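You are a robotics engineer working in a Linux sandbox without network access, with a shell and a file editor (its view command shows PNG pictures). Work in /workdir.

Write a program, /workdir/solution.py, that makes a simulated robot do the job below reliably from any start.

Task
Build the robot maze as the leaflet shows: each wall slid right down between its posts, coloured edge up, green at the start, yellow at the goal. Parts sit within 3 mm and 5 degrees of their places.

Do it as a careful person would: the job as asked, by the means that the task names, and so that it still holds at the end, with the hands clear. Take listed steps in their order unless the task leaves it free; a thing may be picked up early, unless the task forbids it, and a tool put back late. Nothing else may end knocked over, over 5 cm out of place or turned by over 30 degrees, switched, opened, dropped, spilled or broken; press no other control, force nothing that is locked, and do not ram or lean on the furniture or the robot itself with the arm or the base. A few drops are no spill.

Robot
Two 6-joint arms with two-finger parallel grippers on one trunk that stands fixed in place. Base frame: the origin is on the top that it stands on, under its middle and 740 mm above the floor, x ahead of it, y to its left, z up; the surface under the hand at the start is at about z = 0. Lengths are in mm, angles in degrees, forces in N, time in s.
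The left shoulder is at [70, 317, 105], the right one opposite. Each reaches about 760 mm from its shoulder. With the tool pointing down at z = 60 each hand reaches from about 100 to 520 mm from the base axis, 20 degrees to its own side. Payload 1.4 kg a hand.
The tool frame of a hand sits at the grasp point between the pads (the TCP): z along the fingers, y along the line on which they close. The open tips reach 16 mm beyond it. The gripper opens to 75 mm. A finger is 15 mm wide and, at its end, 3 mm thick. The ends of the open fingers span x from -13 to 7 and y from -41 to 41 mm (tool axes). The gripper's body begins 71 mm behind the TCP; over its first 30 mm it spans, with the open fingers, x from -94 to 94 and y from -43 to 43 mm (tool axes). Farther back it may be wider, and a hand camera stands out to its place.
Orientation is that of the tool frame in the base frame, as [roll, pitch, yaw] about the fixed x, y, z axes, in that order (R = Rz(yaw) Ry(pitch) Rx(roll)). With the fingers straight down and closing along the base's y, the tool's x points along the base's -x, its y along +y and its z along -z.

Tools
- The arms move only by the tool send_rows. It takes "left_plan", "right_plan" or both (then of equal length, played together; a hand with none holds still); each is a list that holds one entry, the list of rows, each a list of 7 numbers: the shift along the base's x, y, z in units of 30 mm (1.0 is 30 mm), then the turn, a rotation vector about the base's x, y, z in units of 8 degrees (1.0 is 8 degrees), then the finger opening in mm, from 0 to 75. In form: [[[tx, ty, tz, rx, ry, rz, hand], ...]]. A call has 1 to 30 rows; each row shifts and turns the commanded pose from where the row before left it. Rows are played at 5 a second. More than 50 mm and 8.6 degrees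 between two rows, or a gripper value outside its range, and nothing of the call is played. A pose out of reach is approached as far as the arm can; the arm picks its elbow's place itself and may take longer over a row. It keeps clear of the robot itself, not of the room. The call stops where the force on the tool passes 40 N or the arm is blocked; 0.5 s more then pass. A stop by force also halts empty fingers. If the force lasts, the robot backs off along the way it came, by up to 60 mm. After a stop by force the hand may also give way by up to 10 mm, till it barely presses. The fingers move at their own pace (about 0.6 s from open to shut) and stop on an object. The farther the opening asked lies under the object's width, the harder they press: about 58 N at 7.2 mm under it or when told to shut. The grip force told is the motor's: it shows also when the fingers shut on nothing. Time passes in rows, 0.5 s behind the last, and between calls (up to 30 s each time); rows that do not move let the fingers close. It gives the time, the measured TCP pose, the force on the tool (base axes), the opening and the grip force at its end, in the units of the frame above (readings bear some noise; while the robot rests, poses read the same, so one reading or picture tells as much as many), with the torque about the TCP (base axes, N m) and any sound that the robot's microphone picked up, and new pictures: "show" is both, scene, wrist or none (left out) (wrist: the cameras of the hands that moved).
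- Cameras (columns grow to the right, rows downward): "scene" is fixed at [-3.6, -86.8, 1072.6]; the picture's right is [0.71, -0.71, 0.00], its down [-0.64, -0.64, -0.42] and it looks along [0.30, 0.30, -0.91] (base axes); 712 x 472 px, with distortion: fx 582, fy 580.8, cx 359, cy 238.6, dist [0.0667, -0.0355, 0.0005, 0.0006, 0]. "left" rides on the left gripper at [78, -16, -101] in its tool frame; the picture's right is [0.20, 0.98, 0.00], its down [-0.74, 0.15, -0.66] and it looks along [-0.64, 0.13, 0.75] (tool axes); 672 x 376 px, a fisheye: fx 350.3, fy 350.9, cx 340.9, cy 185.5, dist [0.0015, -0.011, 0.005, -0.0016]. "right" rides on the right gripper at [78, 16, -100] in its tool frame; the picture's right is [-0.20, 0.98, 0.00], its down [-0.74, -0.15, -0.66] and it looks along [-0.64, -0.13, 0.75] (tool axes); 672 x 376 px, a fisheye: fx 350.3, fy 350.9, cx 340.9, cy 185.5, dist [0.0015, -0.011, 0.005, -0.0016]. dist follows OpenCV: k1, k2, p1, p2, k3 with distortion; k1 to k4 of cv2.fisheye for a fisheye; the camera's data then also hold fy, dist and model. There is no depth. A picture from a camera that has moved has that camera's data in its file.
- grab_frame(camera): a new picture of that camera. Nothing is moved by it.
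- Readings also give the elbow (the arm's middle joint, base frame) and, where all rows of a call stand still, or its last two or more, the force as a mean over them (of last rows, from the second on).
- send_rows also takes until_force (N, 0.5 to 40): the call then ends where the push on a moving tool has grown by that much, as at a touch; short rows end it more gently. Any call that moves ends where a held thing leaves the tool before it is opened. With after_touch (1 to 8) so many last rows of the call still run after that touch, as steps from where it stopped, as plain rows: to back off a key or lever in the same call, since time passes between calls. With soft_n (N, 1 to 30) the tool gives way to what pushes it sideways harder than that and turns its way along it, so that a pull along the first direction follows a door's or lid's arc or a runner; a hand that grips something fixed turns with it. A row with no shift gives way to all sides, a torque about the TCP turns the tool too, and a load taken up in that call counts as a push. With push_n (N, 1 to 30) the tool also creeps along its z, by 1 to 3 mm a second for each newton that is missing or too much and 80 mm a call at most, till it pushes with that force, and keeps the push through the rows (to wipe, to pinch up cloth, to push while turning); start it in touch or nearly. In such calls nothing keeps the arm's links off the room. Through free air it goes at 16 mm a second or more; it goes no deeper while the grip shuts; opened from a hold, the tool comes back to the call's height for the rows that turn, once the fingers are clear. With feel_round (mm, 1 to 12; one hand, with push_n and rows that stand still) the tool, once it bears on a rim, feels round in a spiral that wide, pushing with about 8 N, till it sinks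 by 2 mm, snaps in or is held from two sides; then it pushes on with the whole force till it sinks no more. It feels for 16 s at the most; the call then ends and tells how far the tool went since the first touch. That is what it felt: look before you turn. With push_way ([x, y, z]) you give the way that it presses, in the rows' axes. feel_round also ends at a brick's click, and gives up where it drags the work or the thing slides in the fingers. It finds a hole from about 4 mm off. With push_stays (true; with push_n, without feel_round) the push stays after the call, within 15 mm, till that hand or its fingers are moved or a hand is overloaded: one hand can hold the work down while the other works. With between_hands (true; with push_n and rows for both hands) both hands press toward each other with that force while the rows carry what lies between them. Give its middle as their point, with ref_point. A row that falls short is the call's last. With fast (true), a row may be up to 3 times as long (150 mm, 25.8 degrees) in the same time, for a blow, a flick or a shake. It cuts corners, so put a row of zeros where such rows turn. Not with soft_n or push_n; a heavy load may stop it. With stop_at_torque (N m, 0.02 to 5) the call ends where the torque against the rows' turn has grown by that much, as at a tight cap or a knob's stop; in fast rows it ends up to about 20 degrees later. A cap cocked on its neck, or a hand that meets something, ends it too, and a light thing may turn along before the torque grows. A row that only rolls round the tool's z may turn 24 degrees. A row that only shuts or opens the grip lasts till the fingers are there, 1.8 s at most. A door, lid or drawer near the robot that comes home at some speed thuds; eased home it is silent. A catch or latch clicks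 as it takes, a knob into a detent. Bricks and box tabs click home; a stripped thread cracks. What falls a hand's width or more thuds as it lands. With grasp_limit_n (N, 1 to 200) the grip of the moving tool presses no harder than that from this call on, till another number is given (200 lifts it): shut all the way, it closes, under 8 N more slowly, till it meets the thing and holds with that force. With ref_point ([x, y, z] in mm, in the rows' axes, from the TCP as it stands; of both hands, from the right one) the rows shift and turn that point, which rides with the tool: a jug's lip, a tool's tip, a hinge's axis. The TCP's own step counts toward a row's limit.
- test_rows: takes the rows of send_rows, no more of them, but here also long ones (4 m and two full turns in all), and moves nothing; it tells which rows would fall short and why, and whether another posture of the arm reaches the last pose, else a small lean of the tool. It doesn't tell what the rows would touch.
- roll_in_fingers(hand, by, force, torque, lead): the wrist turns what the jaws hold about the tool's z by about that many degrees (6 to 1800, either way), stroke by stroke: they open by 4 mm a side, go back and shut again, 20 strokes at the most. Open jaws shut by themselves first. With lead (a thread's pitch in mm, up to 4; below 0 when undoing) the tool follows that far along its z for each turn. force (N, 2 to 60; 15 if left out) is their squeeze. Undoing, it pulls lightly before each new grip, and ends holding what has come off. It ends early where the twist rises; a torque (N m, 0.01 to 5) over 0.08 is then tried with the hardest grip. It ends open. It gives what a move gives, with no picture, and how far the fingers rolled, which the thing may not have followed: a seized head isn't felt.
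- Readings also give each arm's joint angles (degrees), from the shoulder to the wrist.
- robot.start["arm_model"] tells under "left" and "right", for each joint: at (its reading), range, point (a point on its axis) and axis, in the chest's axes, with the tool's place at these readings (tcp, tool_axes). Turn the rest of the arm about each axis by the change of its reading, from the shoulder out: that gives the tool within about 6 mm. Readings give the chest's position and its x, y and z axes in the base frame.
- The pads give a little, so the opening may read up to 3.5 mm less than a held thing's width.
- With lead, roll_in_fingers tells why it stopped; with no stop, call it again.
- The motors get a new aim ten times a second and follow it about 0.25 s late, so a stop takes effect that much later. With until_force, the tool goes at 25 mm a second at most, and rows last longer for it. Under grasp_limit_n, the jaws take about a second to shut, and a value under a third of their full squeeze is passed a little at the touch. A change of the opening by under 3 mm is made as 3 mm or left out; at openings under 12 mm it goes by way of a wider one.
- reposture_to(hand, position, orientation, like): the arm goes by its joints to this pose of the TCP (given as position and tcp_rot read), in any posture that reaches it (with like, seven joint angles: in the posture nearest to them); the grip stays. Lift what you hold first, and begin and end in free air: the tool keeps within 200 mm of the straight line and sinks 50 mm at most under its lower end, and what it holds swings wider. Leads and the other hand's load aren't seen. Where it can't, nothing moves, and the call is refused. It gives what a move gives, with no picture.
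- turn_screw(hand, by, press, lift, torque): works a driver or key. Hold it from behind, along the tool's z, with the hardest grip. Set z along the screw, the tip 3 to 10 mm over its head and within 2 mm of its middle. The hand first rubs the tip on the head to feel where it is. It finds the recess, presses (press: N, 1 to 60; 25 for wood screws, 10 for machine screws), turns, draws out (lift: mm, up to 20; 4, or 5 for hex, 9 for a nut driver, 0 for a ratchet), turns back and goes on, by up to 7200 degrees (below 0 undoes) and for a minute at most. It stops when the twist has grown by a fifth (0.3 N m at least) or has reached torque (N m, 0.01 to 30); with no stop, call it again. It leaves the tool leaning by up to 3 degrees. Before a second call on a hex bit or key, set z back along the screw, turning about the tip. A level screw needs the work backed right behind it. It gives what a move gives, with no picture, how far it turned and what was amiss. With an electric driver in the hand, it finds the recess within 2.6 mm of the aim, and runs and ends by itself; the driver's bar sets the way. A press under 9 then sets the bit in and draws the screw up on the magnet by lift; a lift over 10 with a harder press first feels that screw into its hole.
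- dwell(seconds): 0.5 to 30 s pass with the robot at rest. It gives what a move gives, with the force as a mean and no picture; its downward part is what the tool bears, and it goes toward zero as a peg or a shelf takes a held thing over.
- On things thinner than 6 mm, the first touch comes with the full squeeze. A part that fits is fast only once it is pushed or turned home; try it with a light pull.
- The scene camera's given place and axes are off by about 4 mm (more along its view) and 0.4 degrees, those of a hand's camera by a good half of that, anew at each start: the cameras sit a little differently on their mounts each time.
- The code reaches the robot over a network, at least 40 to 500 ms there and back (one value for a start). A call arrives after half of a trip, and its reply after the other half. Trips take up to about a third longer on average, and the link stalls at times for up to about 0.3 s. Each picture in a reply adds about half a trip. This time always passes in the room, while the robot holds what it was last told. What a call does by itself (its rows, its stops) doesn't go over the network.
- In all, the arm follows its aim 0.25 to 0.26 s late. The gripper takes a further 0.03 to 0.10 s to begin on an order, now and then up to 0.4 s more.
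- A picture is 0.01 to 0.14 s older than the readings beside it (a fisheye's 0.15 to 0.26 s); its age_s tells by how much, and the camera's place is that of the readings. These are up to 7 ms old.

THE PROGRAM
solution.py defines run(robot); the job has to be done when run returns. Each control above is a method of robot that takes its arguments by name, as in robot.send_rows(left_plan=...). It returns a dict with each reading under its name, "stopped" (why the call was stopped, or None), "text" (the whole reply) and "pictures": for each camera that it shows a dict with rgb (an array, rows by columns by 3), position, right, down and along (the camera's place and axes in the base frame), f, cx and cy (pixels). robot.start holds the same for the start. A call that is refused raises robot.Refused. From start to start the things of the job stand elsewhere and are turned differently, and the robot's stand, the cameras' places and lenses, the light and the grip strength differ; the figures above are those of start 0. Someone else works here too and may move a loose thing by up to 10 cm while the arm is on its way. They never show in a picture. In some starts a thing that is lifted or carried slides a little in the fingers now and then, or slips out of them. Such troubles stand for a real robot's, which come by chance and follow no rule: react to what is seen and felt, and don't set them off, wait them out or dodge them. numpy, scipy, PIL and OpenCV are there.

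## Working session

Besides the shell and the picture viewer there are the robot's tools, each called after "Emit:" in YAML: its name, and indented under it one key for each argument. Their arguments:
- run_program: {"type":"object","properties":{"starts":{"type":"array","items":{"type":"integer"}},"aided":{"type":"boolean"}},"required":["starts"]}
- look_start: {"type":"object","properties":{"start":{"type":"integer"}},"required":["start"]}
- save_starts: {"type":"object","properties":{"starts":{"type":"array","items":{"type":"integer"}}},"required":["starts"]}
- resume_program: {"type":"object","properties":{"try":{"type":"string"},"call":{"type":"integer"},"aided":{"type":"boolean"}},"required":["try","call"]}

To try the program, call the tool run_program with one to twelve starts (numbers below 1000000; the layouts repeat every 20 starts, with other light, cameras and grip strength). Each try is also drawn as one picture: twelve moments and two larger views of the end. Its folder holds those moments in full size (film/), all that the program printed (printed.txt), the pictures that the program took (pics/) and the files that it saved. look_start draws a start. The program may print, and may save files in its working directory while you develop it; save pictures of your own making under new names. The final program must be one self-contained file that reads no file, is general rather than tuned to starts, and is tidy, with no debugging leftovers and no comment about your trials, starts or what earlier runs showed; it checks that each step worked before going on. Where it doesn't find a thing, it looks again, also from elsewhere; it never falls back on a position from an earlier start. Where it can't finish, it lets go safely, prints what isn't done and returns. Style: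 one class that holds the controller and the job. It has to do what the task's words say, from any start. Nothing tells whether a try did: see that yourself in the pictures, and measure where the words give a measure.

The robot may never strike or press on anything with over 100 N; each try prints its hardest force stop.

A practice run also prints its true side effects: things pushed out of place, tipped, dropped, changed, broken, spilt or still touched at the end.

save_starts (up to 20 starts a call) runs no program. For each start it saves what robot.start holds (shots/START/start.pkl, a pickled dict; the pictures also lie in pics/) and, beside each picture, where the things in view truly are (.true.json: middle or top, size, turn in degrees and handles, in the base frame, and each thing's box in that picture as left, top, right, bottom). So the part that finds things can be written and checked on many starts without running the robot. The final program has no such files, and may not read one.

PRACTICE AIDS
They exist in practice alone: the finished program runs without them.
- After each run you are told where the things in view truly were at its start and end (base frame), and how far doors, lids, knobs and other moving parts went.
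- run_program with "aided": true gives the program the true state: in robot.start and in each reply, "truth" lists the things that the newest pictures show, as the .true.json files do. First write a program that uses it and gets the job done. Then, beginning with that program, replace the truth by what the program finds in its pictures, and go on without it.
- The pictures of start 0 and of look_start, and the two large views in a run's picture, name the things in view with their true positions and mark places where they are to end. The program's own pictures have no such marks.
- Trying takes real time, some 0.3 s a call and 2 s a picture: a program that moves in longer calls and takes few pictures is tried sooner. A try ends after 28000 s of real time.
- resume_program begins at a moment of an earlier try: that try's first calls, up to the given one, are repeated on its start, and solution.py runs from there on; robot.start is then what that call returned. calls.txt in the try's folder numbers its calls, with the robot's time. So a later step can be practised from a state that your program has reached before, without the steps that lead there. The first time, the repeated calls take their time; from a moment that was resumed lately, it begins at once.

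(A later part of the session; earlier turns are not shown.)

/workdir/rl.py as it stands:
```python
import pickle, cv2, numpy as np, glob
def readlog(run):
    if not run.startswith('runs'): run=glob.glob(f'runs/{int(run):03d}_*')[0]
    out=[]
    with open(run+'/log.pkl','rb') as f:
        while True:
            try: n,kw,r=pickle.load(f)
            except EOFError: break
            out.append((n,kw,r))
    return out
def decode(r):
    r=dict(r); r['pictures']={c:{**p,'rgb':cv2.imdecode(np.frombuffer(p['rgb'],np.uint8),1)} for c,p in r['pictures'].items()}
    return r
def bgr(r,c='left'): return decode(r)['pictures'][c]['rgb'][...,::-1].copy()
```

```bash
cd /workdir; sed -n 420,850p main.py
```

```text
                self.aim = self.halted_aim()
                raise RuntimeError(self.reply["stopped"] or "a pose was out of reach")

    def halted_aim(self):
        """Where the command stands after a stop: at the reading, but for joints that are told to be at their ends."""
        joints = self.inverse(self.read_tool())
        before = self.forward(joints)[0]
        for i in (int(number) - 1 for number in re.findall(r"joint ([1-6]) at its end", self.reply["text"])):
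            joints[i] = self.ends[i, np.abs(self.ends[i] - joints[i]).argmin()]
        return nudged(self.read_tool(), offset(self.forward(joints)[0], before))

    def slide(self, end, pace, show="none"):
        self.play(self.reachable(self.line(self.aim, end, pace)), show=show)

    def rise(self, by, show="none"):
        self.slide(lifted(self.aim, by), 9, show)

    def within(self, pose, near, far=np.inf):
        """The pose, shifted to lie between these distances from the arm's foot."""
        out = pose[:2, 3] - self.pivots[0, :2]
        return frame(*out * (np.clip(norm(out), near, far) / norm(out) - 1)) @ pose

    def route(self, end):
        """Poses to `end` that pass over everything on the mat and round the arm's foot."""
        if norm(end[:2, 3] - self.aim[:2, 3]) < 25 and norm(offset(end, self.aim)[3:]) < 12:
            return self.line(self.aim, end, 15)
        ups = [lifted(p, max(0, self.TRAVEL - p[2, 3])) for p in (self.aim, end)]
        across = [self.within(pose, 135) for pose in [ups[0], *self.line(*ups)]]
        poses = self.line(self.aim, ups[0], 20) + across + self.line(ups[1], end, 20)
        return self.reachable(poses[:-1]) + [end]

    def settle(self, target, grip=None):
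        """Comes down to a reading with every joint turning its usual way, so that friction leaves the same lag
        each time; from then on, moves count from where the hand came to rest."""
        joints = self.inverse(target)
        lead = [self.forward(np.clip(joints - s * self.LEAD_IN, *(self.limits + [-2, 2]).T))[0]
                for s in (1, 1, .7, .45, .25, .1, 0, 0, 0)]
        self.play(self.route(lead[0]) + lead[1:], grip, "wrist")
        self.aim = self.read_tool()

    # ------------------------------------------------------------------ seeing

    @staticmethod
    def camera_pose(picture):
        pose = frame(*picture["position"])
        axes = np.stack([picture["right"], picture["down"], picture["along"]], 1)
        pose[:3, :3] = Rotation.from_matrix(axes).as_matrix()
        return pose

    def view(self, camera):
        """The newest picture of a camera with its colour cast taken out, and where the camera is thought to be."""
        if camera not in (self.reply.get("pictures") or {}):
            self.reply = {**self.reply, **self.robot.grab_frame(camera=camera)}
        picture = self.reply["pictures"][camera]
        image = picture["rgb"].astype(np.float32) / 255
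        some = image[::5, ::5].reshape(-1, 3) + .01
        tint = np.ones(3, np.float32)
        for limit in (1.6, 1.3, 1.15):
            even = some / tint
            grey = some[(even.max(1) < limit * even.min(1)) & (some.max(1) < .97) & (some.min(1) > .08)]
            if len(grey) > 100:
                tint = np.median(grey / grey.mean(1, keepdims=True), axis=0)
        image /= tint
        view = SimpleNamespace(camera=camera, picture=picture, image=image, layers=hue_and_light(image),
                               pose=self.camera_pose(picture), gripper=body([]), links=body([]))
        if camera == "left":
            view.read = view.pose @ inv(self.mount)
            view.pose = nudged(view.read, self.misreading(view.read)) @ self.mount
            view.gripper = placed(inv(self.mount) @ frame(y=self.pad_side), hand_body(self.reply["left_opening"]))
        else:
            view.links = placed(inv(view.pose), self.links_body())
        return view

    @staticmethod
    def outline(view, thing, others, spacing):
        """Points on the visible edges of a body in the camera's frame, with the colours on their two sides."""
        picture, corners = view.picture, thing.corners
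        scene = joined([thing, others, view.gripper])
        colours = np.r_[scene.colours, OTHER]
        solid = np.repeat(np.arange(len(corners)), 12)
        a, b = corners[:, EDGES[:, 0]].reshape(-1, 3), corners[:, EDGES[:, 1]].reshape(-1, 3)
        length = picture["f"] * norm(a / norm(a, axis=1)[:, None] - b / norm(b, axis=1)[:, None], axis=1)
        count = np.where((length > 3) & (thing.colours[solid] != TEAL), np.maximum(1, length // spacing), 0).astype(int)
        edge = np.repeat(np.arange(len(a)), count)
        share = (np.arange(len(edge)) - np.repeat(np.cumsum(count) - count, count) + .5) / count[edge]
        points = a[edge] + share[:, None] * (b - a)[edge]
        pixels = project(picture, points)
        inside = (points[:, 2] > 10) & (pixels > 3).all(1) & (pixels < np.array(view.image.shape[1::-1]) - 4).all(1)
        edge, points, pixels = edge[inside], points[inside], pixels[inside]
        normals = (project(picture, points + 1e-3 * (b - a)[edge]) - pixels)[:, ::-1] * [-1, 1]
        normals /= norm(normals, axis=1, keepdims=True) + 1e-12
        (left, near), (right, far) = (cast(scene.corners, rays(picture, pixels + s * normals)) for s in (-.15, .15))
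        sides = colours[np.stack([left, right], 1)]
        low, high = sides.min(1), sides.max(1)
        keep = (((left == solid[edge]) ^ (right == solid[edge])) & (np.minimum(near, far) > norm(points, axis=1) - 4)
                & (low != high) & ((high < OTHER) | (high == OTHER) & (low >= RED)))
        points, pixels, normals, sides = points[keep], pixels[keep], normals[keep], sides[keep]
        keep = np.ones(len(points), bool)
        for side, s in enumerate((-2.2, 2.2)):
            keep &= colours[cast(scene.corners, rays(picture, pixels + s * normals))[0]] == sides[:, side]
        step = np.diff(hue_and_light(TINT)[sides[keep]], axis=1)[:, 0]
        mix = step * np.where(sides[keep].max(1, keepdims=True) >= TEAL, [1, 1, 1, 0], [0, 0, 0, 1])
        return SimpleNamespace(points=points[keep], pixels=pixels[keep], normals=normals[keep], sides=sides[keep],
                               mix=(mix / (mix * step).sum(1, keepdims=True)).astype(np.float32))

    @staticmethod
    def sample(view, line, pixels):
        """How far the picture has gone over from an edge's first colour to its second, at pixels (edge, n, 2)."""
        pixels = pixels.astype(np.float32)
        colour = cv2.remap(view.layers, pixels[..., 0], pixels[..., 1], cv2.INTER_LINEAR, borderMode=cv2.BORDER_REPLICATE)
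        return np.einsum("enc,ec->en", colour, line.mix)

    def best_shift(self, view, line, reach):
        """The shift in the picture at which most of an outline's edges show."""
        steps = np.arange(-reach, reach + .1, 2.0)
        shifts = np.stack(np.meshgrid(steps, steps), -1).reshape(-1, 2)
        rise = sum(s * self.sample(view, line, (line.pixels + 2 * s * line.normals)[:, None] + shifts) for s in (-1, 1))
        score = np.clip(rise, -.2, .5).mean(0) - .03 * (norm(shifts, axis=1) / reach)**2
        return shifts[score.argmax()]

    def find_edges(self, view, line, pixels, reach):
        """Where each edge shows along its normal within reach of these pixels, and how clearly (0 to 1)."""
        steps = np.arange(-reach - 2, reach + 2.1, .5)
        across = pixels[:, None] + steps[:, None] * line.normals[:, None]
        along = (line.normals[:, ::-1] * [1, -1])[:, None]
        profile = sum(self.sample(view, line, across + s * along) for s in (-1.2, 0, 1.2)) / 3
        rise = (profile[:, 4:] + profile[:, 3:-1] - profile[:, 1:-3] - profile[:, :-4]) / 2
        before, here, after, steps = rise[:, :-2], rise[:, 1:-1], rise[:, 2:], steps[3:-3]
        score = np.where((here >= before) & (here > after) & (here > .09),
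                         np.minimum(here, .35) * np.exp(-.5 * (steps / (reach + 1))**2), 0)
        best = np.arange(len(score)), score.argmax(1)
        bend = np.minimum(before[best] - 2 * here[best] + after[best], -1e-6)
        found = score[best] > 0
        at = np.where(found, steps[best[1]] + .25 * (before[best] - after[best]) / bend, 0)
        ends = (pixels[:, None] + (at[:, None] + [-1.5, 1.5])[..., None] * line.normals[:, None]).astype(np.float32)
        first, second = cv2.remap(view.layers, ends[..., 0], ends[..., 1], cv2.INTER_LINEAR)[..., 3].T + .03
        at = at + 1.2 * (line.mix[:, 3] == 0) * (second - first) / (second + first)
        return pixels + at[:, None] * line.normals, found * np.minimum(here[best] / .3, 1)

    def align(self, view, thing, prior, spread, others, reaches=(6, 3, 2), search=0, start=None, spacing=4.0):
        """Fits a body's outline to the picture. Poses are in the camera's frame; `spread` tells how far the body
        may be off `prior` along and about its own axes."""
        pose = prior if start is None else start
        stiffness, bleed = np.diag(1 / np.r_[spread, .6]**2), 0.0
        fit = SimpleNamespace(pose=pose, share=0.0, count=0, seen=np.zeros((0, 3)), doubt=np.array(spread, float))
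        for stage, reach in enumerate(reaches):
            line = self.outline(view, placed(pose, thing), others, spacing)
            if len(line.points) < 8:
                return fit
            shift = self.best_shift(view, line, search) if search and not stage else 0
            target, clear = self.find_edges(view, line, line.pixels + shift, reach)
            own = carry(inv(pose), line.points)
            outward = (line.sides >= RED) * (line.sides <= YELLOW) @ [1.0, -1.0]
            for turn in range(5):
                points = carry(pose, own)
                pixels = project(view.picture, points)
                miss = ((target - pixels) * line.normals).sum(1) - bleed * outward
                slope = np.stack([((project(view.picture, points + .01 * axis) - pixels) * line.normals).sum(1) * 100
                                  for axis in pose[:3, :3].T], 1)
                jacobian = np.c_[slope, np.radians(np.cross(own, slope)), outward]
                rest = miss if turn else miss - line.normals @ (shift * np.ones(2))
                weight = clear / (1 + (rest / (reach / 3 if turn else reach))**2)
                normal = jacobian.T @ (jacobian * weight[:, None]) + stiffness
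                drift = np.r_[offset(inv(prior) @ pose, np.eye(4)), bleed]
                step = np.linalg.solve(normal, jacobian.T @ (weight * miss) - stiffness @ drift)
                pose, bleed = pose @ frame(*step[:6]), bleed + step[6]
        good = (clear > 0) & (np.abs(miss) < 1.2)
        return SimpleNamespace(pose=pose, share=good.mean(), count=int(good.sum()), seen=own[good],
                               doubt=np.sqrt(np.diag(inv(normal)))[:6])

    @staticmethod
    def mask(view, colour):
        """Where a view shows one of the kit's colours."""
        r, g, b = np.moveaxis(cv2.GaussianBlur(view.image, (0, 0), .6), -1, 0)
        if colour == RED:
            mask = (r > 1.7 * g) & (r > 1.6 * b) & (r - g > .12)
        elif colour == GREEN:
            mask = (g > 1.35 * r) & (g > 1.3 * b) & (g - b > .08)
        else:
            mask = (g > 2 * b) & (r > .95 * g) & (r < 1.5 * g) & (g - b > .2)
        return mask.astype(np.uint8)

    def patches(self, view, colour):
        """The pixels of each patch of one of the kit's colours."""
        count, labels, stats, _ = cv2.connectedComponentsWithStats(self.mask(view, colour), connectivity=4)
        found = []
        for i in range(1, count):
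            x, y, w, h, area = stats[i]
            if area >= 25:
                found.append(np.argwhere(labels[y:y + h, x:x + w] == i)[:, ::-1] + [float(x), float(y)])
        return found

    @staticmethod
    def at_height(view, pixels, height):
        """Where the rays of these pixels come down to a height."""
        way = rays(view.picture, pixels) @ view.pose[:3, :3].T
        return view.pose[:3, 3] + way * ((height - view.pose[2, 3]) / np.minimum(way[:, 2], -.05))[:, None]

    def footprint(self, view, pixels, height):
        """Middle, heading, length and width of a patch, taken to lie level at this height."""
        points = self.at_height(view, pixels, height)[:, :2]
        (x, y), (length, width), angle = cv2.minAreaRect(points.astype(np.float32))
        if width > length:
            length, width, angle = width, length, angle + 90
        return SimpleNamespace(middle=np.array([x, y, height]), heading=angle, length=length, width=width, pixels=pixels)

    def tile_pairs(self, view):
        """Green and yellow squares that lie as far apart as the board's start and goal."""
        squares = [[f for f in (self.footprint(view, p, BOARD_TOP) for p in self.patches(view, colour))
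                    if 35 < f.width and f.length < 90] for colour in (GREEN, YELLOW)]
        return [(s, g) for s in squares[0] for g in squares[1]
                if abs(norm(s.middle - g.middle) - norm(START_TILE - GOAL_TILE)) < 35]

    def board_between(self, start, goal):
        turn = heading(goal.middle - start.middle) - heading(GOAL_TILE - START_TILE)
        return frame(*((start.middle + goal.middle) / 2), rz=turn)

    def find_board(self, view):
        """The board's pose from a view whose camera pose is taken as true, or None."""
        guesses = [self.board_between(*pair) for pair in self.tile_pairs(view)]
        if self.board is not None:
            guesses.append(self.board)
        best = None
        for guess in guesses:
            walls = joined(placed(inv(view.pose) @ guess @ inv(self.board) @ w.pose, wall_body(w.colour))
                           for w in self.built.values())
            fit = self.align(view, self.board_shape, inv(view.pose) @ guess, (20, 20, .01, .01, .01, 10), walls, (6, 4, 2))
            if fit.share > .5 and (best is None or fit.count > best.count):
                best = fit
        return best and view.pose @ best.pose

    def walls_in(self, view, but=None):
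        """All walls that are known of, in the camera's frame."""
        walls = [*self.loose, *self.built.values()]
        things = [placed(inv(view.pose) @ w.pose, wall_body(w.colour)) for w in walls if w is not but]
        if self.held and self.held is not but and view.camera == "left":
            things.append(placed(inv(self.mount) @ self.held.pose, wall_body(self.held.colour)))
        return joined(things)

    def backdrop(self, view, but=None, racks=False):
        kit = joined([self.board_shape, self.racks_shape]) if racks else self.board_shape
        return joined([placed(inv(view.pose) @ self.board, kit), self.walls_in(view, but)])

    def locate(self, view):
        """Corrects a hand view's pose by the board and learns from it; tells whether that worked."""
        prior = inv(view.pose) @ self.board
        spread = (4, 4, 4, 2, 2, 2) if self.sightings else (30, 30, 15, 6, 6, 6)
        starts = [prior]
        if not self.sightings:
            starts += [inv(view.pose) @ self.board_between(*pair) for pair in self.tile_pairs(view)]
        best = None
        for start in starts[::-1]:
            for search, reaches in ((10, (6, 3, 2)), (24, (14, 10, 6, 3, 2))):
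                fit = self.align(view, self.board_shape, prior, spread, self.walls_in(view), reaches, search, start)
                best = fit if best is None or fit.share > best.share else best
                if best.share > .8:
                    break
        if best.share < .7 or best.count < 60:
            return False
        view.pose = self.board @ inv(best.pose)
        self.learn(view.read, view.pose @ inv(self.mount))
        return True

    def spot_walls(self, view):
        """The walls that stand in full sight off their places. Red, green or yellow bars behind the board are left
        out, as the leaflet there has such drawings."""
        found = []
        board = placed(inv(view.pose) @ self.board, self.board_shape)
        eye = view.pose[:3, 3]
        others = [carry(w.pose, np.array([0, 0, 14])) - eye for w in [*self.built.values(), *filter(lying, self.loose)]]
        for colour in NAME:
            for pixels in self.patches(view, colour):
                cap = self.footprint(view, pixels, RACK_TOP + WALL_HEIGHT - 2)
                x, y, _ = carry(inv(self.board), cap.middle)
                if not (55 < cap.length < 100 and cap.width < 24 and np.hypot(x, y) < 450):
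                    continue
                sight = cap.middle - eye
                if x > (200 if abs(y) > 200 else 120) or any(norm(np.cross(top, sight)) < 13 * norm(sight) for top in others):
                    continue
                pose = frame(*cap.middle[:2], RACK_TOP + WALL_HEIGHT / 2, rz=cap.heading)
                depth, reaches = (3, (6, 3, 2)) if norm(sight) < 400 else (.1, (3, 2, 2))
                fit = self.align(view, wall_body(colour), inv(view.pose) @ pose, (10, 10, depth, .3, .3, 10), board,
                                 reaches, spacing=3.0)
                if fit.share > .6:
                    found.append(wall_at(colour, view.pose @ fit.pose))
        return found

    def update_loose(self, view):
        """Notes the standing walls that a view shows and returns them."""
        seen = self.spot_walls(view)
        self.loose = seen + [w for w in self.loose if all(apart(w, s) > 14 for s in seen)]
        return seen

    def refit(self, view, wall):
        """Measures a loose wall anew in a hand view, keeping it level if it is; gives the share of its outline that
        shows, or 0 if it is not there."""
        upward = np.abs(wall.pose[2, :3])
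        turns = np.where(upward > .7, 3, .4 if upward.max() > .999 else 3)
        fit = self.align(view, wall_body(wall.colour), inv(view.pose) @ wall.pose, (4, 4, 3, *turns),
                         self.backdrop(view, wall, racks=lying(wall)), (6, 3, 2), 10, spacing=3.0)
        if fit.share <= .6:
            return 0
        wall.pose = view.pose @ fit.pose
        return fit.share

    def between_posts(self, view, place):
        """The wall that a hand view shows between the posts of a place, however high it sits there, or None."""
        backdrop, wall, share = self.backdrop(view, place), None, .65
        for height in range(0, 36, 5):
            fit = self.align(view, wall_body(place.colour), inv(view.pose) @ lifted(place.pose, height),
                             (1, 2, 5, 1, 3, 2), backdrop, (5, 3, 2), spacing=3.0)
            if fit.count >= 30 and fit.share > share:
                wall, share = wall_at(place.colour, view.pose @ fit.pose), fit.share
            if share > .92:
                break
        return wall

    def top_shows(self, view, wall):
        """Whether a view has a wall's colour all along its top."""
        top = np.array([(x, 0, WALL_HEIGHT / 2 - 1) for x in range(-30, 31, 6)])
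        pixels = project(view.picture, carry(inv(view.pose) @ wall.pose, top)).astype(np.float32)
        return cv2.remap(self.mask(view, wall.colour), pixels[None], None, cv2.INTER_NEAREST).mean() > .7

    def check_held(self, view):
        """Measures by its two ends how the wall sits in the fingers; gives that pose, or None."""
        wall, backdrop = self.held, self.backdrop(view, self.held)
        prior = inv(self.mount) @ wall.pose
        sleeve = body([(block((inv(wall.pose)[0, 3] - 13, 33), (-9, 9), (-17, 17)), HAND)])

        def fitted(start, spread, reaches, search=0):
            bare = SimpleNamespace(**{**vars(view), "gripper": placed(start, sleeve)})
            fit = self.align(bare, wall_body(wall.colour), prior, spread, backdrop, reaches, search, start, 2.0)
            fit.whole = np.sum(fit.seen[:, 0] > 38) >= 2
            return fit

        best = fitted(prior, (2, 1, 3, .4, 1.5, .5), (5, 3, 2))
        shift = project(view.picture, carry(best.pose, best.seen)) - project(view.picture, carry(prior, best.seen))
        self.both_ends_seen = self.both_ends_seen and norm(shift, axis=1).max(initial=0) < 1.5
        if best.share < .8 or not (best.whole or self.both_ends_seen):
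            slid = (10, 1, 10, .4, 10, .5)
            fits = [fitted(prior @ frame(ry=tilt), slid, (8, 5, 3), 30) for tilt in (0, -10, 10)]
            rough = max(fits, key=lambda f: f.share).pose
            sight = inv(prior)[:3, :3] @ carry(rough, np.array([-38.3, 0, 16])) * [1, 0, 1]
            fits = [fitted(rough @ frame(*(depth * sight / norm(sight))), slid, (5, 3, 2)) for depth in range(-6, 13, 3)]
            best = max([best, *fits], key=lambda f: f.share + .25 * f.whole - .003 * norm(offset(f.pose, prior)))
        if best.share < .6:
            return None
        if best.doubt[2] < 1 or norm(best.pose[:3, 3] - prior[:3, 3]) > 2.5:
            wall.pose = self.mount @ best.pose
            self.pad_side = wall.pose[1, 3]
        self.both_ends_seen = self.both_ends_seen or best.whole
        return self.mount @ best.pose

    def evidence(self, view, colour):
        """For every other pixel: how much it speaks for the light part and for the coloured edge of a wall that is
        not known of, and how far off the known things are."""
        known = joined([self.backdrop(view, racks=True), view.gripper, view.links])
        image, square = view.image, np.ones((3, 3))
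        pixels = np.indices(image.shape[:2])[::-1, ::2, ::2].transpose(1, 2, 0)
        met = cast(known.corners, rays(view.picture, pixels).reshape(-1, 3))
        solid, depth = (a.reshape(pixels.shape[:2]) for a in met)
        expected = np.r_[known.colours, LIGHT][solid]
        dark = np.median(image[::2, ::2][expected == DARK]) if (expected == DARK).sum() > 200 else .2
        grey = (image.max(-1) < 1.3 * image.min(-1)) & (image.min(-1) > 1.4 * dark)
        light = cv2.morphologyEx(grey.astype(np.uint8), cv2.MORPH_OPEN, square)
        layers = []
        for kind, shows, worth in ((LIGHT, light, 1), (colour, cv2.dilate(self.mask(view, colour), square), 3)):
            explained = cv2.dilate(np.isin(expected, (kind, HAND)).astype(np.uint8), square)
            layers.append(np.where(shows[::2, ::2], worth * (1.0 - explained), -1))
        return np.dstack(layers + [np.minimum(depth, 1e4)]).astype(np.float32)

    @staticmethod
    def agreement(view, evidence, poses, points, normals):
        """How much of a view's evidence walls at these poses account for, judged at these points of their surface."""
        poses = (inv(view.pose) @ poses).astype(np.float32)
        turns = poses[:, :3, :3].transpose(0, 2, 1)
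        at = points.astype(np.float32) @ turns + poses[:, None, :3, 3]
        far = norm(at, axis=-1)
        pixels = project(view.picture, at).astype(np.float32) / 2
        light, colour, depth = np.moveaxis(cv2.remap(evidence, pixels, None, cv2.INTER_LINEAR), -1, 0)
        facing = np.maximum(0, -((normals.astype(np.float32) @ turns) * at).sum(-1) / far) * (far < depth + 3)
        return (np.where(points[:, 2] > 9.6, colour, light) * facing * (np.median(far) / far)**2).mean(1)

    def guesses(self, view, evidence, count=4000):
        """Poses of standing and lying walls, strewn over what is unexplained in a view."""
        odds = np.maximum(evidence[..., :2] - .3, 0).sum(-1).ravel().astype(float) + 1e-9
        rows, columns = np.unravel_index(self.random.choice(len(odds), count, p=odds / odds.sum()), evidence.shape[:2])
        poses = np.tile(np.eye(4), (count, 1, 1))
        poses[:, :3, 3] = self.at_height(view, 2.0 * np.c_[columns, rows], self.random.uniform(4, 35, count))
        turns = np.c_[self.random.choice([0, 70, 90, 110], count), self.random.uniform(0, 360, count)]
        poses[:, :3, :3] = Rotation.from_euler("xz", turns, degrees=True).as_matrix()
        return poses

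    def misfit(self, poses):
        """How far walls at these poses would be sunk into the table, or hang over all that could bear them."""
        poses = inv(self.board) @ poses
        walls = (placed(inv(self.board) @ w.pose, wall_body(w.colour)) for w in [*self.loose, *self.built.values()])
        things = joined([self.board_shape, self.racks_shape, *walls]).corners
        low, high = things.min(1), things.max(1)
        middle = poses[:, None, :2, 3]
        near = ((middle > low[:, :2] - 42) & (middle < high[:, :2] + 42)).all(-1)
        support = np.where(near, high[:, 2], -BOARD_TOP).max(1)
        lowest = poses[:, 2, 3] - np.abs(poses[:, 2, :3]) @ [38.3, 4, 16]
        borne_at = np.where(poses[:, 2, 2] > .95, lowest, poses[:, 2, 3] - 4)
        return np.maximum(0, -BOARD_TOP - lowest) + np.maximum(0, borne_at - support - 2)

    def search(self, colour, views, near=None):
        """The pose of an unknown wall on or beside the mat that best explains the views, or None. The best guesses
        that differ from one another are scattered anew, more narrowly each time."""
        evidence = [self.evidence(view, colour) for view in views]
        poses = self.guesses(views[0], evidence[0])
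        half = np.array([38.3, 4, 16])
        for stage, spread in enumerate(np.geomspace(7, .7, 26)):
            faces = self.random.choice(3, 400 if stage else 150, p=(1 / half) / (1 / half).sum())
            normals = np.eye(3)[faces] * self.random.choice([-1, 1], (len(faces), 1))
            points = half * np.where(normals, normals, self.random.uniform(-1, 1, normals.shape))
            score = np.mean([self.agreement(v, e, poses, points, normals) for v, e in zip(views, evidence)], axis=0)
            score -= .02 * self.misfit(poses)
            score -= (np.abs((inv(self.board) @ poses)[:, :2, 3] - [-40, 0]) > [215, 380]).any(1)
            if near is not None:
                score -= norm(poses[:, :3, 3] - near[:3, 3], axis=1) > 45
            best, rest = [], np.argsort(-score)
            while len(best) < max(1, 24 - 2 * stage) and len(rest):
                alike = np.abs((poses[rest, :3] - poses[rest[0], :3]) * [30, 10, 20, 1]).max((1, 2)) < 2.5 * spread
                best.append(poses[rest[alike][:1 + stage]].mean(0))
                best[-1][:3, :3] = Rotation.from_matrix(best[-1][:3, :3]).as_matrix()
                rest = rest[~alike]
            noise = self.random.normal(0, spread, (600, 6)) * self.random.uniform(.2, 1, (600, 1)) * [1, 1, 1, 4, 2, 2]
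            poses = np.array([best[i % len(best)] @ frame(*step) for i, step in enumerate(noise)])
        return best[0] if score.max() > .03 else None
```

```bash
cd /workdir; sed -n 850,1280p main.py
```

```text
    # ------------------------------------------------------------------ finding things

    def hover(self, x, y, z, turn):
        """Brings the hand to a place over the board, for a look."""
        self.settle(self.as_read(self.board @ frame(x, y, z, rz=turn) @ DOWN), None if self.held else 34)

    def park(self):
        """Takes the arm out of the scene camera's way."""
        self.hover(-140, 260, 115, 30)

    def seek_board(self):
        """Finds the board from above, or else with the hand's camera from one place after another."""
        for x, y in ((130, 540), (240, 420), (260, 280), (260, 120), (330, 280)):
            self.board = self.find_board(self.view("scene"))
            if self.board is not None:
                return
            self.settle(frame(x, y, 150) @ DOWN)
            view = self.view("left")
            for pair in self.tile_pairs(view):
                self.board = self.board_between(*pair)
                if self.locate(view):
                    return
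            self.board = None
        raise RuntimeError("the board was not found")

    def calibrate(self):
        """Measures the hand against the board from three places."""
        self.sightings = []
        for place in ((-50, 0, 130, 0), (-20, 60, 100, 0), (-20, -60, 100, -45)):
            self.hover(*place)
            self.locate(self.view("left"))
        if not self.sightings:
            raise RuntimeError("the hand's camera did not make out the board")

    def hunt(self, colour, view):
        """A wall that a view shows and that is not known of, however it lies, measured from two sides; or None."""
        pose, views = self.search(colour, [view]), []
        if pose is None:
            return None
        for turn in (-35, 35):
            hand = frame(*pose[:2, 3], 120, rz=heading(pose[:3, 3] - self.pivots[1]) + turn) @ frame(x=-45) @ DOWN
            self.settle(self.as_read(self.within(hand, 160, 370)), None if self.held else 60)
            views.append(self.view("left"))
            self.locate(views[-1])
        pose = self.search(colour, views, pose)
        if pose is None:
            return None
        level = levelled(wall_at(colour, pose))
        mirrored = level @ frame(z=26, rx=180)
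        walls = [wall_at(colour, p) for p in (level, mirrored, pose)]
        shares = np.array([np.mean([self.refit(view, wall) for view in views]) for wall in walls])
        shares -= .02 * np.maximum(0, self.misfit(np.array([w.pose for w in walls])) - 3) + [0, .02, .04]
        return walls[shares.argmax()] if shares.max() > .72 else None

    def lacks(self, colour):
        """Whether the kit has more walls of a colour than are known of."""
        known = [*self.built.values(), *self.loose, *filter(None, [self.held])]
        return sum(w.colour == colour for w in known) < sum(row[1] == colour for row in LEAFLET)

    def survey(self, view):
        """Notes the loose walls in a view. Missing ones are hunted first, as a fallen wall may pass for a standing one."""
        for colour in NAME:
            while self.lacks(colour) and (wall := self.hunt(colour, view)):
                self.loose.append(wall)
        self.update_loose(view)

    def take_stock(self):
        """Looks from above for the board and the loose walls, in case they have moved; returns that view."""
        self.park()
        view = self.view("scene")
        board = self.find_board(view)
        if board is not None and norm(offset(board, self.board)) > 5:
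            for wall in self.built.values():
                wall.pose = board @ inv(self.board) @ wall.pose
            self.board, self.loose = board, []
            self.calibrate()
            self.update_loose(view)
        self.loose = [w for w in self.loose if not lying(w) and self.top_shows(view, w)]
        self.survey(view)
        return view

    def room_beside(self, wall):
        """How far from a wall's middle plane the nearest thing stands, where the fingers go down."""
        points = [carry(self.board, post_places() + [x, y, 0]) for x in (-6, 6) for y in (-6, 6)]
        rim = np.array([(x, y, 0) for x in np.linspace(-42, 42, 15) for y in (-4, 4)])
        points += [carry(w.pose, rim) for w in [*self.loose, *self.built.values()] if w is not wall]
        points = carry(inv(wall.pose), np.concatenate(points))
        return np.abs(points[np.abs(points[:, 0]) < 24, 1]).min(initial=100)

    def edge_grip(self, wall):
        """The hand's pose in the frame of a lying wall that takes it by its long edges, as near its middle and as
        squarely as the arm's reach, the room for the fingers and the leaning leaflet allow; or None."""
        walls = [placed(w.pose, wall_body(w.colour)) for w in [*self.loose, *self.built.values()] if w is not wall]
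        others = joined([placed(self.board, self.board_shape), placed(self.board, self.racks_shape), *walls])
        fingers, housing = finger_points(self.EDGE_OPENING), block((-94, 94), (-43, 43), (-101, -71))
        tipped = np.degrees(np.arctan2(wall.pose[2, 1], wall.pose[2, 2]))
        square = 90 * np.sign(tipped)
        best, least = None, np.inf
        skews = 0, np.clip(tipped - square, -12, 12)
        for skew, along, turn in product(skews, sorted(range(-45, 46, 3), key=abs), (0, 180)):
            grip = frame(x=along, rx=-square - skew) @ frame(z=10, rz=turn) @ DOWN
            hand = wall.pose @ grip
            room = clearance(others, carry(hand @ frame(z=-2), fingers))
            x, _, z = carry(inv(self.board) @ hand, housing).T
            cost = abs(along) + abs(skew) + 12 * max(0, 3 - room)
            if cost > least or room < -.3 or hand[2, 2] > -.85 or max(x - z / 2) > MAT_X[1] + 8:
                continue
            cost += self.strain(hand) / 10
            off_foot = norm(hand[:2, 3] - self.pivots[0, :2]) > 125
            if cost < least and off_foot and self.shortfall(self.as_read(hand @ frame(z=-38))) < 3:
                best, least = grip, cost
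        return best

    def choose(self, place):
        """A loose wall for a place: one that is in the way, astray or else near, with room for the fingers and
        seldom tried before. None if a look round shows none."""
        def tries(wall):
            return sum(apart(wall, w) < 20 for w in self.tried)

        def usable(wall):
            return wall.colour == place.colour and tries(wall) < 5 and not (lying(wall) and self.edge_grip(wall) is None)

        def cost(wall):
            astray = lying(wall) or abs((inv(self.board) @ wall.pose)[1, 3]) < 160
            cramped = 0 if lying(wall) else max(0, 22 - self.room_beside(wall))
            return apart(wall, place) - 700 * astray - 2000 * blocks(place, wall) + 50 * cramped + 500 * tries(wall)

        lookouts = [(-40, 220, 45), (-40, -220, -45), (-50, 0, 0), (30, 190, 30), (30, -190, -30)]
        while not (options := list(filter(usable, self.loose))):
            if not lookouts:
                return None
            x, y, turn = lookouts.pop(0)
            self.hover(x, y, 125, turn)
            for view in (self.view("left"), self.view("scene")):
                self.survey(view)
        self.tried.append(min(options, key=cost))
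        return self.tried[-1]

    def on_wall(self):
        """The hand's pose in the frame of a wall that it is to take."""
        return frame(z=self.GRIP_RISE) @ DOWN @ frame(y=-self.pad_side)

    def facing(self, pose, hand_on_wall):
        """The wall's pose or its half turn, whichever suits the arm better."""
        return min((pose, pose @ frame(rz=180)), key=lambda option: self.strain(option @ hand_on_wall))

    def look_at(self, wall, height):
        """The view from over a wall, with the open fingers in line with it."""
        self.settle(self.as_read(self.facing(wall.pose, self.on_wall()) @ frame(x=-10, z=height) @ self.on_wall()), 34)
        return self.view("left")

    def approach(self, wall):
        """Goes over a loose wall, once it stands, and returns it as it is seen from there."""
        for _ in range(3):
            if lying(wall):
                wall = self.stand_up(wall)
            view = self.look_at(wall, 55)
            self.loose = [w for w in self.loose if w is not wall]
            for seen in self.update_loose(view):
                if seen.colour == wall.colour and apart(seen, wall) < 20:
                    return seen
            if self.refit(view, wall):
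                return wall
            wall = self.lacks(wall.colour) and self.hunt(wall.colour, view)
            if not wall:
                break
            self.loose.append(wall)
        raise RuntimeError("the wall is no longer where it was")

    def inspect(self, place, view):
        """The wall that a hand view shows at a place, or None."""
        if not self.locate(view):
            raise RuntimeError("the board could not be made out")
        before, self.loose = self.loose, [w for w in self.loose if apart(w, place) > 15]
        wall = self.between_posts(view, place)
        self.loose = self.loose if wall else before
        return wall

    # ------------------------------------------------------------------ the job

    def holding(self, width=7.5):
        return self.grip == 0 and abs(self.reply["left_opening"] - width) < 2

    def grasp(self, wall, on_wall, opening, width, height):
        """Steers the open fingers over a wall at this height, lowers them round it and shuts them."""
        self.loose = [w for w in self.loose if w is not wall]
        error = offset(wall.pose @ on_wall @ frame(z=-height), self.hand())
        for _ in range(5):
            self.settle(nudged(self.aim, error), opening)
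            if not self.refit(self.view("left"), wall):
                raise RuntimeError("the wall is no longer where it was")
            error = offset(wall.pose @ on_wall @ frame(z=-height), self.hand())
            along, across, _ = np.abs(error[:3] @ (wall.pose @ on_wall)[:3, :3])
            if along < 2.5 and across < (opening - width) / 9 and norm(error[3:]) < 1.5:
                break
        down = self.as_read(wall.pose @ on_wall)
        self.slide(down @ frame(z=-6), 6)
        for _ in range(3):
            short = self.read_tool()[2, 3] - down[2, 3]
            if not 2 < short < 13:
                break
            self.rise(-short)
        if self.read_tool()[2, 3] - down[2, 3] > 5:
            raise RuntimeError("the fingers did not get down beside the wall")
        self.play([self.aim] * 4, 0)
        if not self.holding(width):
            raise RuntimeError("the fingers did not close on the wall")
        self.tried = [w for w in self.tried if apart(w, wall) > 20]

    def pick(self, wall):
        """Takes the standing wall under the hand by the middle of its faces and lifts it."""
        on_wall = self.on_wall()
        wall.pose = self.facing(wall.pose, on_wall)
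        self.grasp(wall, on_wall, np.clip(2 * (self.room_beside(wall) - 11), 16, 26), 7.5, 26)
        x, _, z = (inv(self.hand()) @ wall.pose)[:3, 3]
        self.held, self.both_ends_seen = wall_at(wall.colour, frame(x, self.pad_side, z) @ DOWN), False
        self.taken_from = self.read_tool() @ self.held.pose
        self.rise(45, show="wrist")
        if not self.holding():
            raise RuntimeError("the wall has left the fingers")
        self.check_held(self.view("left"))

    def topple(self, side):
        """Points the fingers upward, clear of the leaflet, with the coloured edge (on this side of the tool) on top,
        and eases the grip: the wall tips over onto the lower finger, coloured edge toward the palm. A slight cant
        makes it slide to the side on which the finger widens."""
        outward = frame(*self.pivots[1][:2], rz=-55)
        start = outward @ frame(300, 0, 130, rz=-90 * side) @ DOWN
        top = outward @ frame(480, 0, 325, ry=-118) @ frame(rz=-96 * side) @ DOWN
        arc = self.reachable(self.line(start, top))
        self.play(self.route(start) + arc + arc[-1:] * 2)
        for _ in range(3):
            self.play([self.aim] * 4, WALL_HEIGHT + 5)
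            self.play([self.aim] * 4, 0)
            if self.reply["left_opening"] < 9:
                break
        self.play(arc[::-1] + [start])

    def stand_up(self, wall):
        """Stands a lying wall on a free spot of the board and returns it. If it cannot be taken squarely by its
        middle where it lies, it is first laid flat there."""
        spots = [wall_at(wall.colour, self.board @ frame(x, y, WALL_HEIGHT / 2, rz=90)) for x, y in FREE_SPOTS]
        spot = max(spots, key=lambda s: min([apart(s, w) for w in self.loose if w is not wall] + [100]))
        for _ in range(3):
            grip = self.edge_grip(wall)
            if grip is None:
                break
            self.settle(self.as_read(wall.pose @ grip @ frame(z=-55)), self.EDGE_OPENING)
            self.locate(self.view("left"))
            self.grasp(wall, grip, self.EDGE_OPENING, WALL_HEIGHT - 1, 38)
            self.slide(self.aim @ frame(z=-50), 9)
            if abs(grip[0, 3]) < 1 and abs(wall.pose[2, 1]) > .995 and self.holding(WALL_HEIGHT - 1):
                with suppress(*self.mishaps):
                    self.topple(np.sign(inv(grip)[1, 2]))
            if self.reply["left_opening"] < 1.2:
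                raise RuntimeError("the wall has left the fingers")
            upright = self.reply["left_opening"] < 9
            on_spot = DOWN @ frame(x=-inv(grip)[0, 3])
            hand = self.facing(spot.pose, on_spot) @ on_spot
            self.set_down(self.as_read(hand))
            laid = levelled(wall_at(wall.colour, hand @ frame(z=2) @ inv(grip)))
            wall = spot if upright else wall_at(wall.colour, laid)
            self.loose.append(wall)
            if upright:
                return wall
        raise RuntimeError("the fallen wall could not be stood up")

    def gauge(self, slot):
        """The hand's true pose, the held wall's lean, and how far its lower corners are off those of its slot."""
        view = self.view("left")
        if not self.holding():
            raise RuntimeError("the wall has left the fingers")
        held = self.check_held(view) if self.locate(view) else None
        if held is None:
            raise RuntimeError("the board or the held wall could not be made out")
        hand = view.pose @ inv(self.mount)
        pose = inv(slot) @ hand @ held
        corners = np.array([(-42, 0, -16), (42, 0, -16)])
        return hand, norm(offset(pose, np.eye(4))[3:]), carry(pose, corners) - corners

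    def line_up(self, slot):
        """Brings the held wall squarely over its grooves, just clear of the posts; returns the hand's true pose."""
        target = self.as_read(lifted(slot, POST_HEIGHT + 18) @ inv(self.held.pose))
        for attempt in range(10):
            self.settle(target)
            hand, lean, miss = self.gauge(slot)
            if attempt and np.abs(miss[:, :2]).max() < min(.6 + .15 * attempt, 1.5) and lean < 1.2:
                return hand
            target = nudged(self.aim, offset(lifted(slot, POST_HEIGHT + 5) @ inv(self.held.pose), hand))
        raise RuntimeError("the wall could not be lined up")

    def insert(self, place):
        """Slides the held wall down between its posts, and lets go once it is seen to stand on the board."""
        slot = self.facing(place.pose, inv(self.held.pose))
        hand = self.line_up(slot)
        down = nudged(self.aim, offset(self.as_read(slot @ inv(self.held.pose)), self.as_read(hand)))
        way = self.line(self.aim, down, 3.5)
        self.play(way[:-6] + [way[-7]], show="wrist")
        _, lean, miss = self.gauge(slot)
        if miss[:, 2].mean() > POST_HEIGHT - 6 or np.abs(miss[:, :2]).max() > 2 or lean > 3:
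            raise RuntimeError("the wall did not enter its grooves")
        self.play(way[-6:])
        for _ in range(3):
            self.play([lifted(self.aim, -6)] * 2, show="wrist")
            hand, lean, miss = self.gauge(slot)
            height = miss[:, 2].mean()
            if height < 1.8:
                return self.release(down)
            if lean > 2.5:
                square = offset(lifted(slot, height) @ inv(self.held.pose), hand)
                down = nudged(down, square)
                self.play(self.line(self.aim, nudged(self.aim, square)) * 2)
        raise RuntimeError("the wall did not go right down")

    def release(self, eased):
        """Eases the push to this pose, opens the fingers, at first by a little, and lifts them clear."""
        width = self.reply["left_opening"]
        self.play(self.reachable([eased] * 2))
        if width < 5:
            self.play([self.aim] * 4, 12)
        self.play([self.aim] * 2, max(22, width + 10))
        self.held = None
        self.rise(45, show="wrist")

    def set_down(self, down):
        """Lowers the hand to this reading, at which the wall meets the ground, and lets go."""
        target = lifted(down, 24)
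        for _ in range(2):
            self.settle(target)
            target = nudged(self.aim, offset(lifted(down, 18), self.aim))
        self.slide(lifted(down, -4), 4)
        self.release(down)

    def put_back(self):
        self.set_down(self.taken_from @ inv(self.held.pose))

    def withdraw(self):
        """Lifts the hand clear after a mishap; it keeps a wall that it still holds."""
        if self.held and self.holding():
            self.both_ends_seen = False
        else:
            self.held = None
            self.play([self.aim] * 2, np.clip(self.reply["left_opening"] + 6, 20, 75))
        self.rise(np.clip(self.TRAVEL - self.aim[2, 3], 0, 70))

    def planned(self, index):
        _, colour, x, y, turn = LEAFLET[index]
        return wall_at(colour, self.board @ frame(x, y, WALL_HEIGHT / 2, rz=turn))

    def fill(self, index, look_first):
        """One go at a place of the leaflet; it counts as built once its wall is seen to sit there."""
        place = self.planned(index)
        wall = self.inspect(place, self.look_at(place, 75)) if look_first and not self.held else None
        if not sits_at(place, wall):
            if not (self.held or wall):
                wall = self.choose(place)
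                if wall is None:
                    print(f"Wall {index + 1}: no {NAME[place.colour]} wall was found that can be taken.")
                    return
                wall = self.approach(wall)
                if any(blocks(place, w) for w in self.loose if w is not wall):
                    print(f"Wall {index + 1}: another wall is in the way.")
                    return
            if not self.held:
                self.pick(wall)
            self.insert(place)
            if not sits_at(place, self.inspect(place, self.view("left"))):
                raise RuntimeError("the wall does not show right down in its place")
        self.built[index] = place

    def build(self, index, look_first=False):
        """Fills a place of the leaflet, with a fresh look at things after each mishap."""
        for attempt in range(6):
            try:
                if attempt:
                    self.withdraw()
                    if attempt > 2 or not self.held:
                        self.take_stock()
                return self.fill(index, look_first or attempt > 0)
            except self.mishaps as mishap:
                print(f"Wall {index + 1}: {mishap}.")
        self.withdraw()
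        if self.held:
            self.put_back()

    def stand_clear(self):
        """Ends with the hand empty and away from the maze."""
        for _ in range(3):
            try:
                self.withdraw()
                if self.held:
                    self.put_back()
                if self.board is not None:
                    self.park()
                return
            except self.mishaps as mishap:
                print(f"Standing clear: {mishap}.")

    def run(self):
        try:
            self.seek_board()
            self.update_loose(self.view("scene"))
            self.calibrate()
            for index in range(len(LEAFLET)):
                self.build(index)
            view = self.take_stock()
            for index in range(len(LEAFLET)):
                if index not in self.built or not self.top_shows(view, self.built[index]):
                    self.built.pop(index, None)
                    self.build(index, look_first=True)
        except self.mishaps as mishap:
            print(f"Stopped: {mishap}.")
        self.stand_clear()
        missing = [f"the {NAME[colour]} wall at ({x}, {y}) of step {step}"
                   for index, (step, colour, x, y, _) in enumerate(LEAFLET) if index not in self.built]
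        print("Not done: " + "; ".join(missing) + "." if missing else "The maze is built.")


def run(robot):
    MazeBuilder(robot).run()
```

```bash
cd /workdir; wc -l tmp/h0.txt tmp/h1.txt tmp/hold.txt; ps aux | grep t_h2 | head; cat t_h2.py
```

```text
  115 tmp/h0.txt
  115 tmp/h1.txt
   91 tmp/hold.txt
  321 total
agent     8619  0.0  0.0   4320  2632 ?        S    05:47   0:00 grep t_h2
import sys,glob,pickle,types,time,importlib
from rl import readlog,decode
import numpy as np,cv2
M=importlib.import_module(sys.argv[2] if len(sys.argv)>2 and __name__=='__main__' else 'main'); globals().update({k:v for k,v in vars(M).items() if not k.startswith('__')})
np.set_printoptions(suppress=True,precision=1,linewidth=200)
S0=readlog('runs/016_start3')[0][2]
def load():
    for f in sorted(glob.glob('hunts/*.pkl')):
        for d in pickle.load(open(f,'rb')): yield d
def builder(d):
    s=MazeBuilder(types.SimpleNamespace(start=decode(S0),Refused=Exception))
    s.board=d['board']; s.mount=d['mount']; s.loose=[wall_at(*w) for w in d['loose']]; s.built=dict(enumerate(wall_at(*w) for w in d['built']))
    s.held=d['held'] and wall_at(*d['held']); views=[]
    for v in d['views']:
        p=dict(v['picture']); p['rgb']=cv2.imdecode(np.frombuffer(p['rgb'],np.uint8),1)
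        s.reply={**S0,'pictures':{v['camera']:p},'left_opening':60,'left_elbow':[60,400,360],'left_position':[190,543,128],'left_tcp_rot':[178,0,-147]}
        w=s.view(v['camera']); w.pose=v['pose']; w.gripper=Body(*v['gripper']); views.append(w)
    return s,views
def unknown(d):
    n=int(d['run'].split('start')[1]); bx=280 if n%20 in (3,13,14) else 330
    T=frame(bx,280,12)@inv(d['board']); known=[(c,(T@p)[:3,3]) for c,p in d['loose']+d['built']]
    out=[]
    for t in d['truth']:
        if t['name'].startswith(NAME[d['colour']]) and t['centre'][2]<70 and all(c!=d['colour'] or norm(p[:2]-t['centre'][:2])>14 for c,p in known): out.append(t)
    return T,out
def err(T,ts,pose):
    p=T@pose
    if not ts: return 'FALSE',p[:3,3]
    t=min(ts,key=lambda t:norm(p[:3,3]-t['centre']))
    e=np.r_[p[:3,3]-t['centre'],(heading(p[:3,0])-t['yaw']+90)%180-90,np.degrees(np.arccos(np.clip(p[2,2],-1,1)))-t['tilt']]
    return ('ok' if norm(e[:3])<5 and abs(e[3])<4 and abs(e[4])<8 else 'BAD'),t['centre'],t['tilt'],e
if __name__=='__main__':
  last=None
  for k,d in enumerate(load()):
    T,ts=unknown(d); key=(d['run'],str([(t['centre'],t['tilt']) for t in ts]),len(d['views']),d['views'][0]['camera'])
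    dup=key==last; last=key
    if dup or k%2!=int(sys.argv[1]) or (len(sys.argv)>3 and not eval(sys.argv[3])): continue
    s,views=builder(d); q=list(views[1:]); t=time.time()
    first=s.search(d['colour'],views[:1])
    tag=f"{k} {d['run'][5:]} c{d['call']} {views[0].camera[0]}"
    if first is None: print(tag,'first None','MISS '+str([(t['centre'],t['tilt']) for t in ts]) if ts else 'ok',flush=True)
    else:
        e=err(T,ts,first)
        print(tag,'first',"ok" if ts and norm(e[3][:2])<32 else e,flush=True)
    if len(views)<3: continue
    s.settle=lambda *a:None; s.locate=lambda v:True; s.view=lambda c:q.pop(0)
    se=s.search
    first=frame(*np.mean([carry(v.pose@inv(s.mount),np.array([-45,0,100])) for v in views[1:]],0))
    cs=[carry(inv(T),np.array(t['centre'])) for t in ts]; cs=[c for c in cs if norm(c[:2]-first[:2,3])<75]
    if cs: first=frame(*(min(cs,key=lambda c:norm(c[:2]-first[:2,3]))+[10,-8,5]))
    elif ts: continue
    s.search=lambda c,v,near=None: first if near is None else se(c,v,near)
    sh=[]; rf=s.refit; s.refit=lambda v,w:(sh.append(round(float(rf(v,w)),2)),sh[-1])[1]
    w=s.hunt(d['colour'],views[0])
    print(tag,('MISS' if ts else 'ok None',[(t['centre'],t['tilt']) for t in ts]) if w is None else err(T,ts,w.pose),sh,flush=True)
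```

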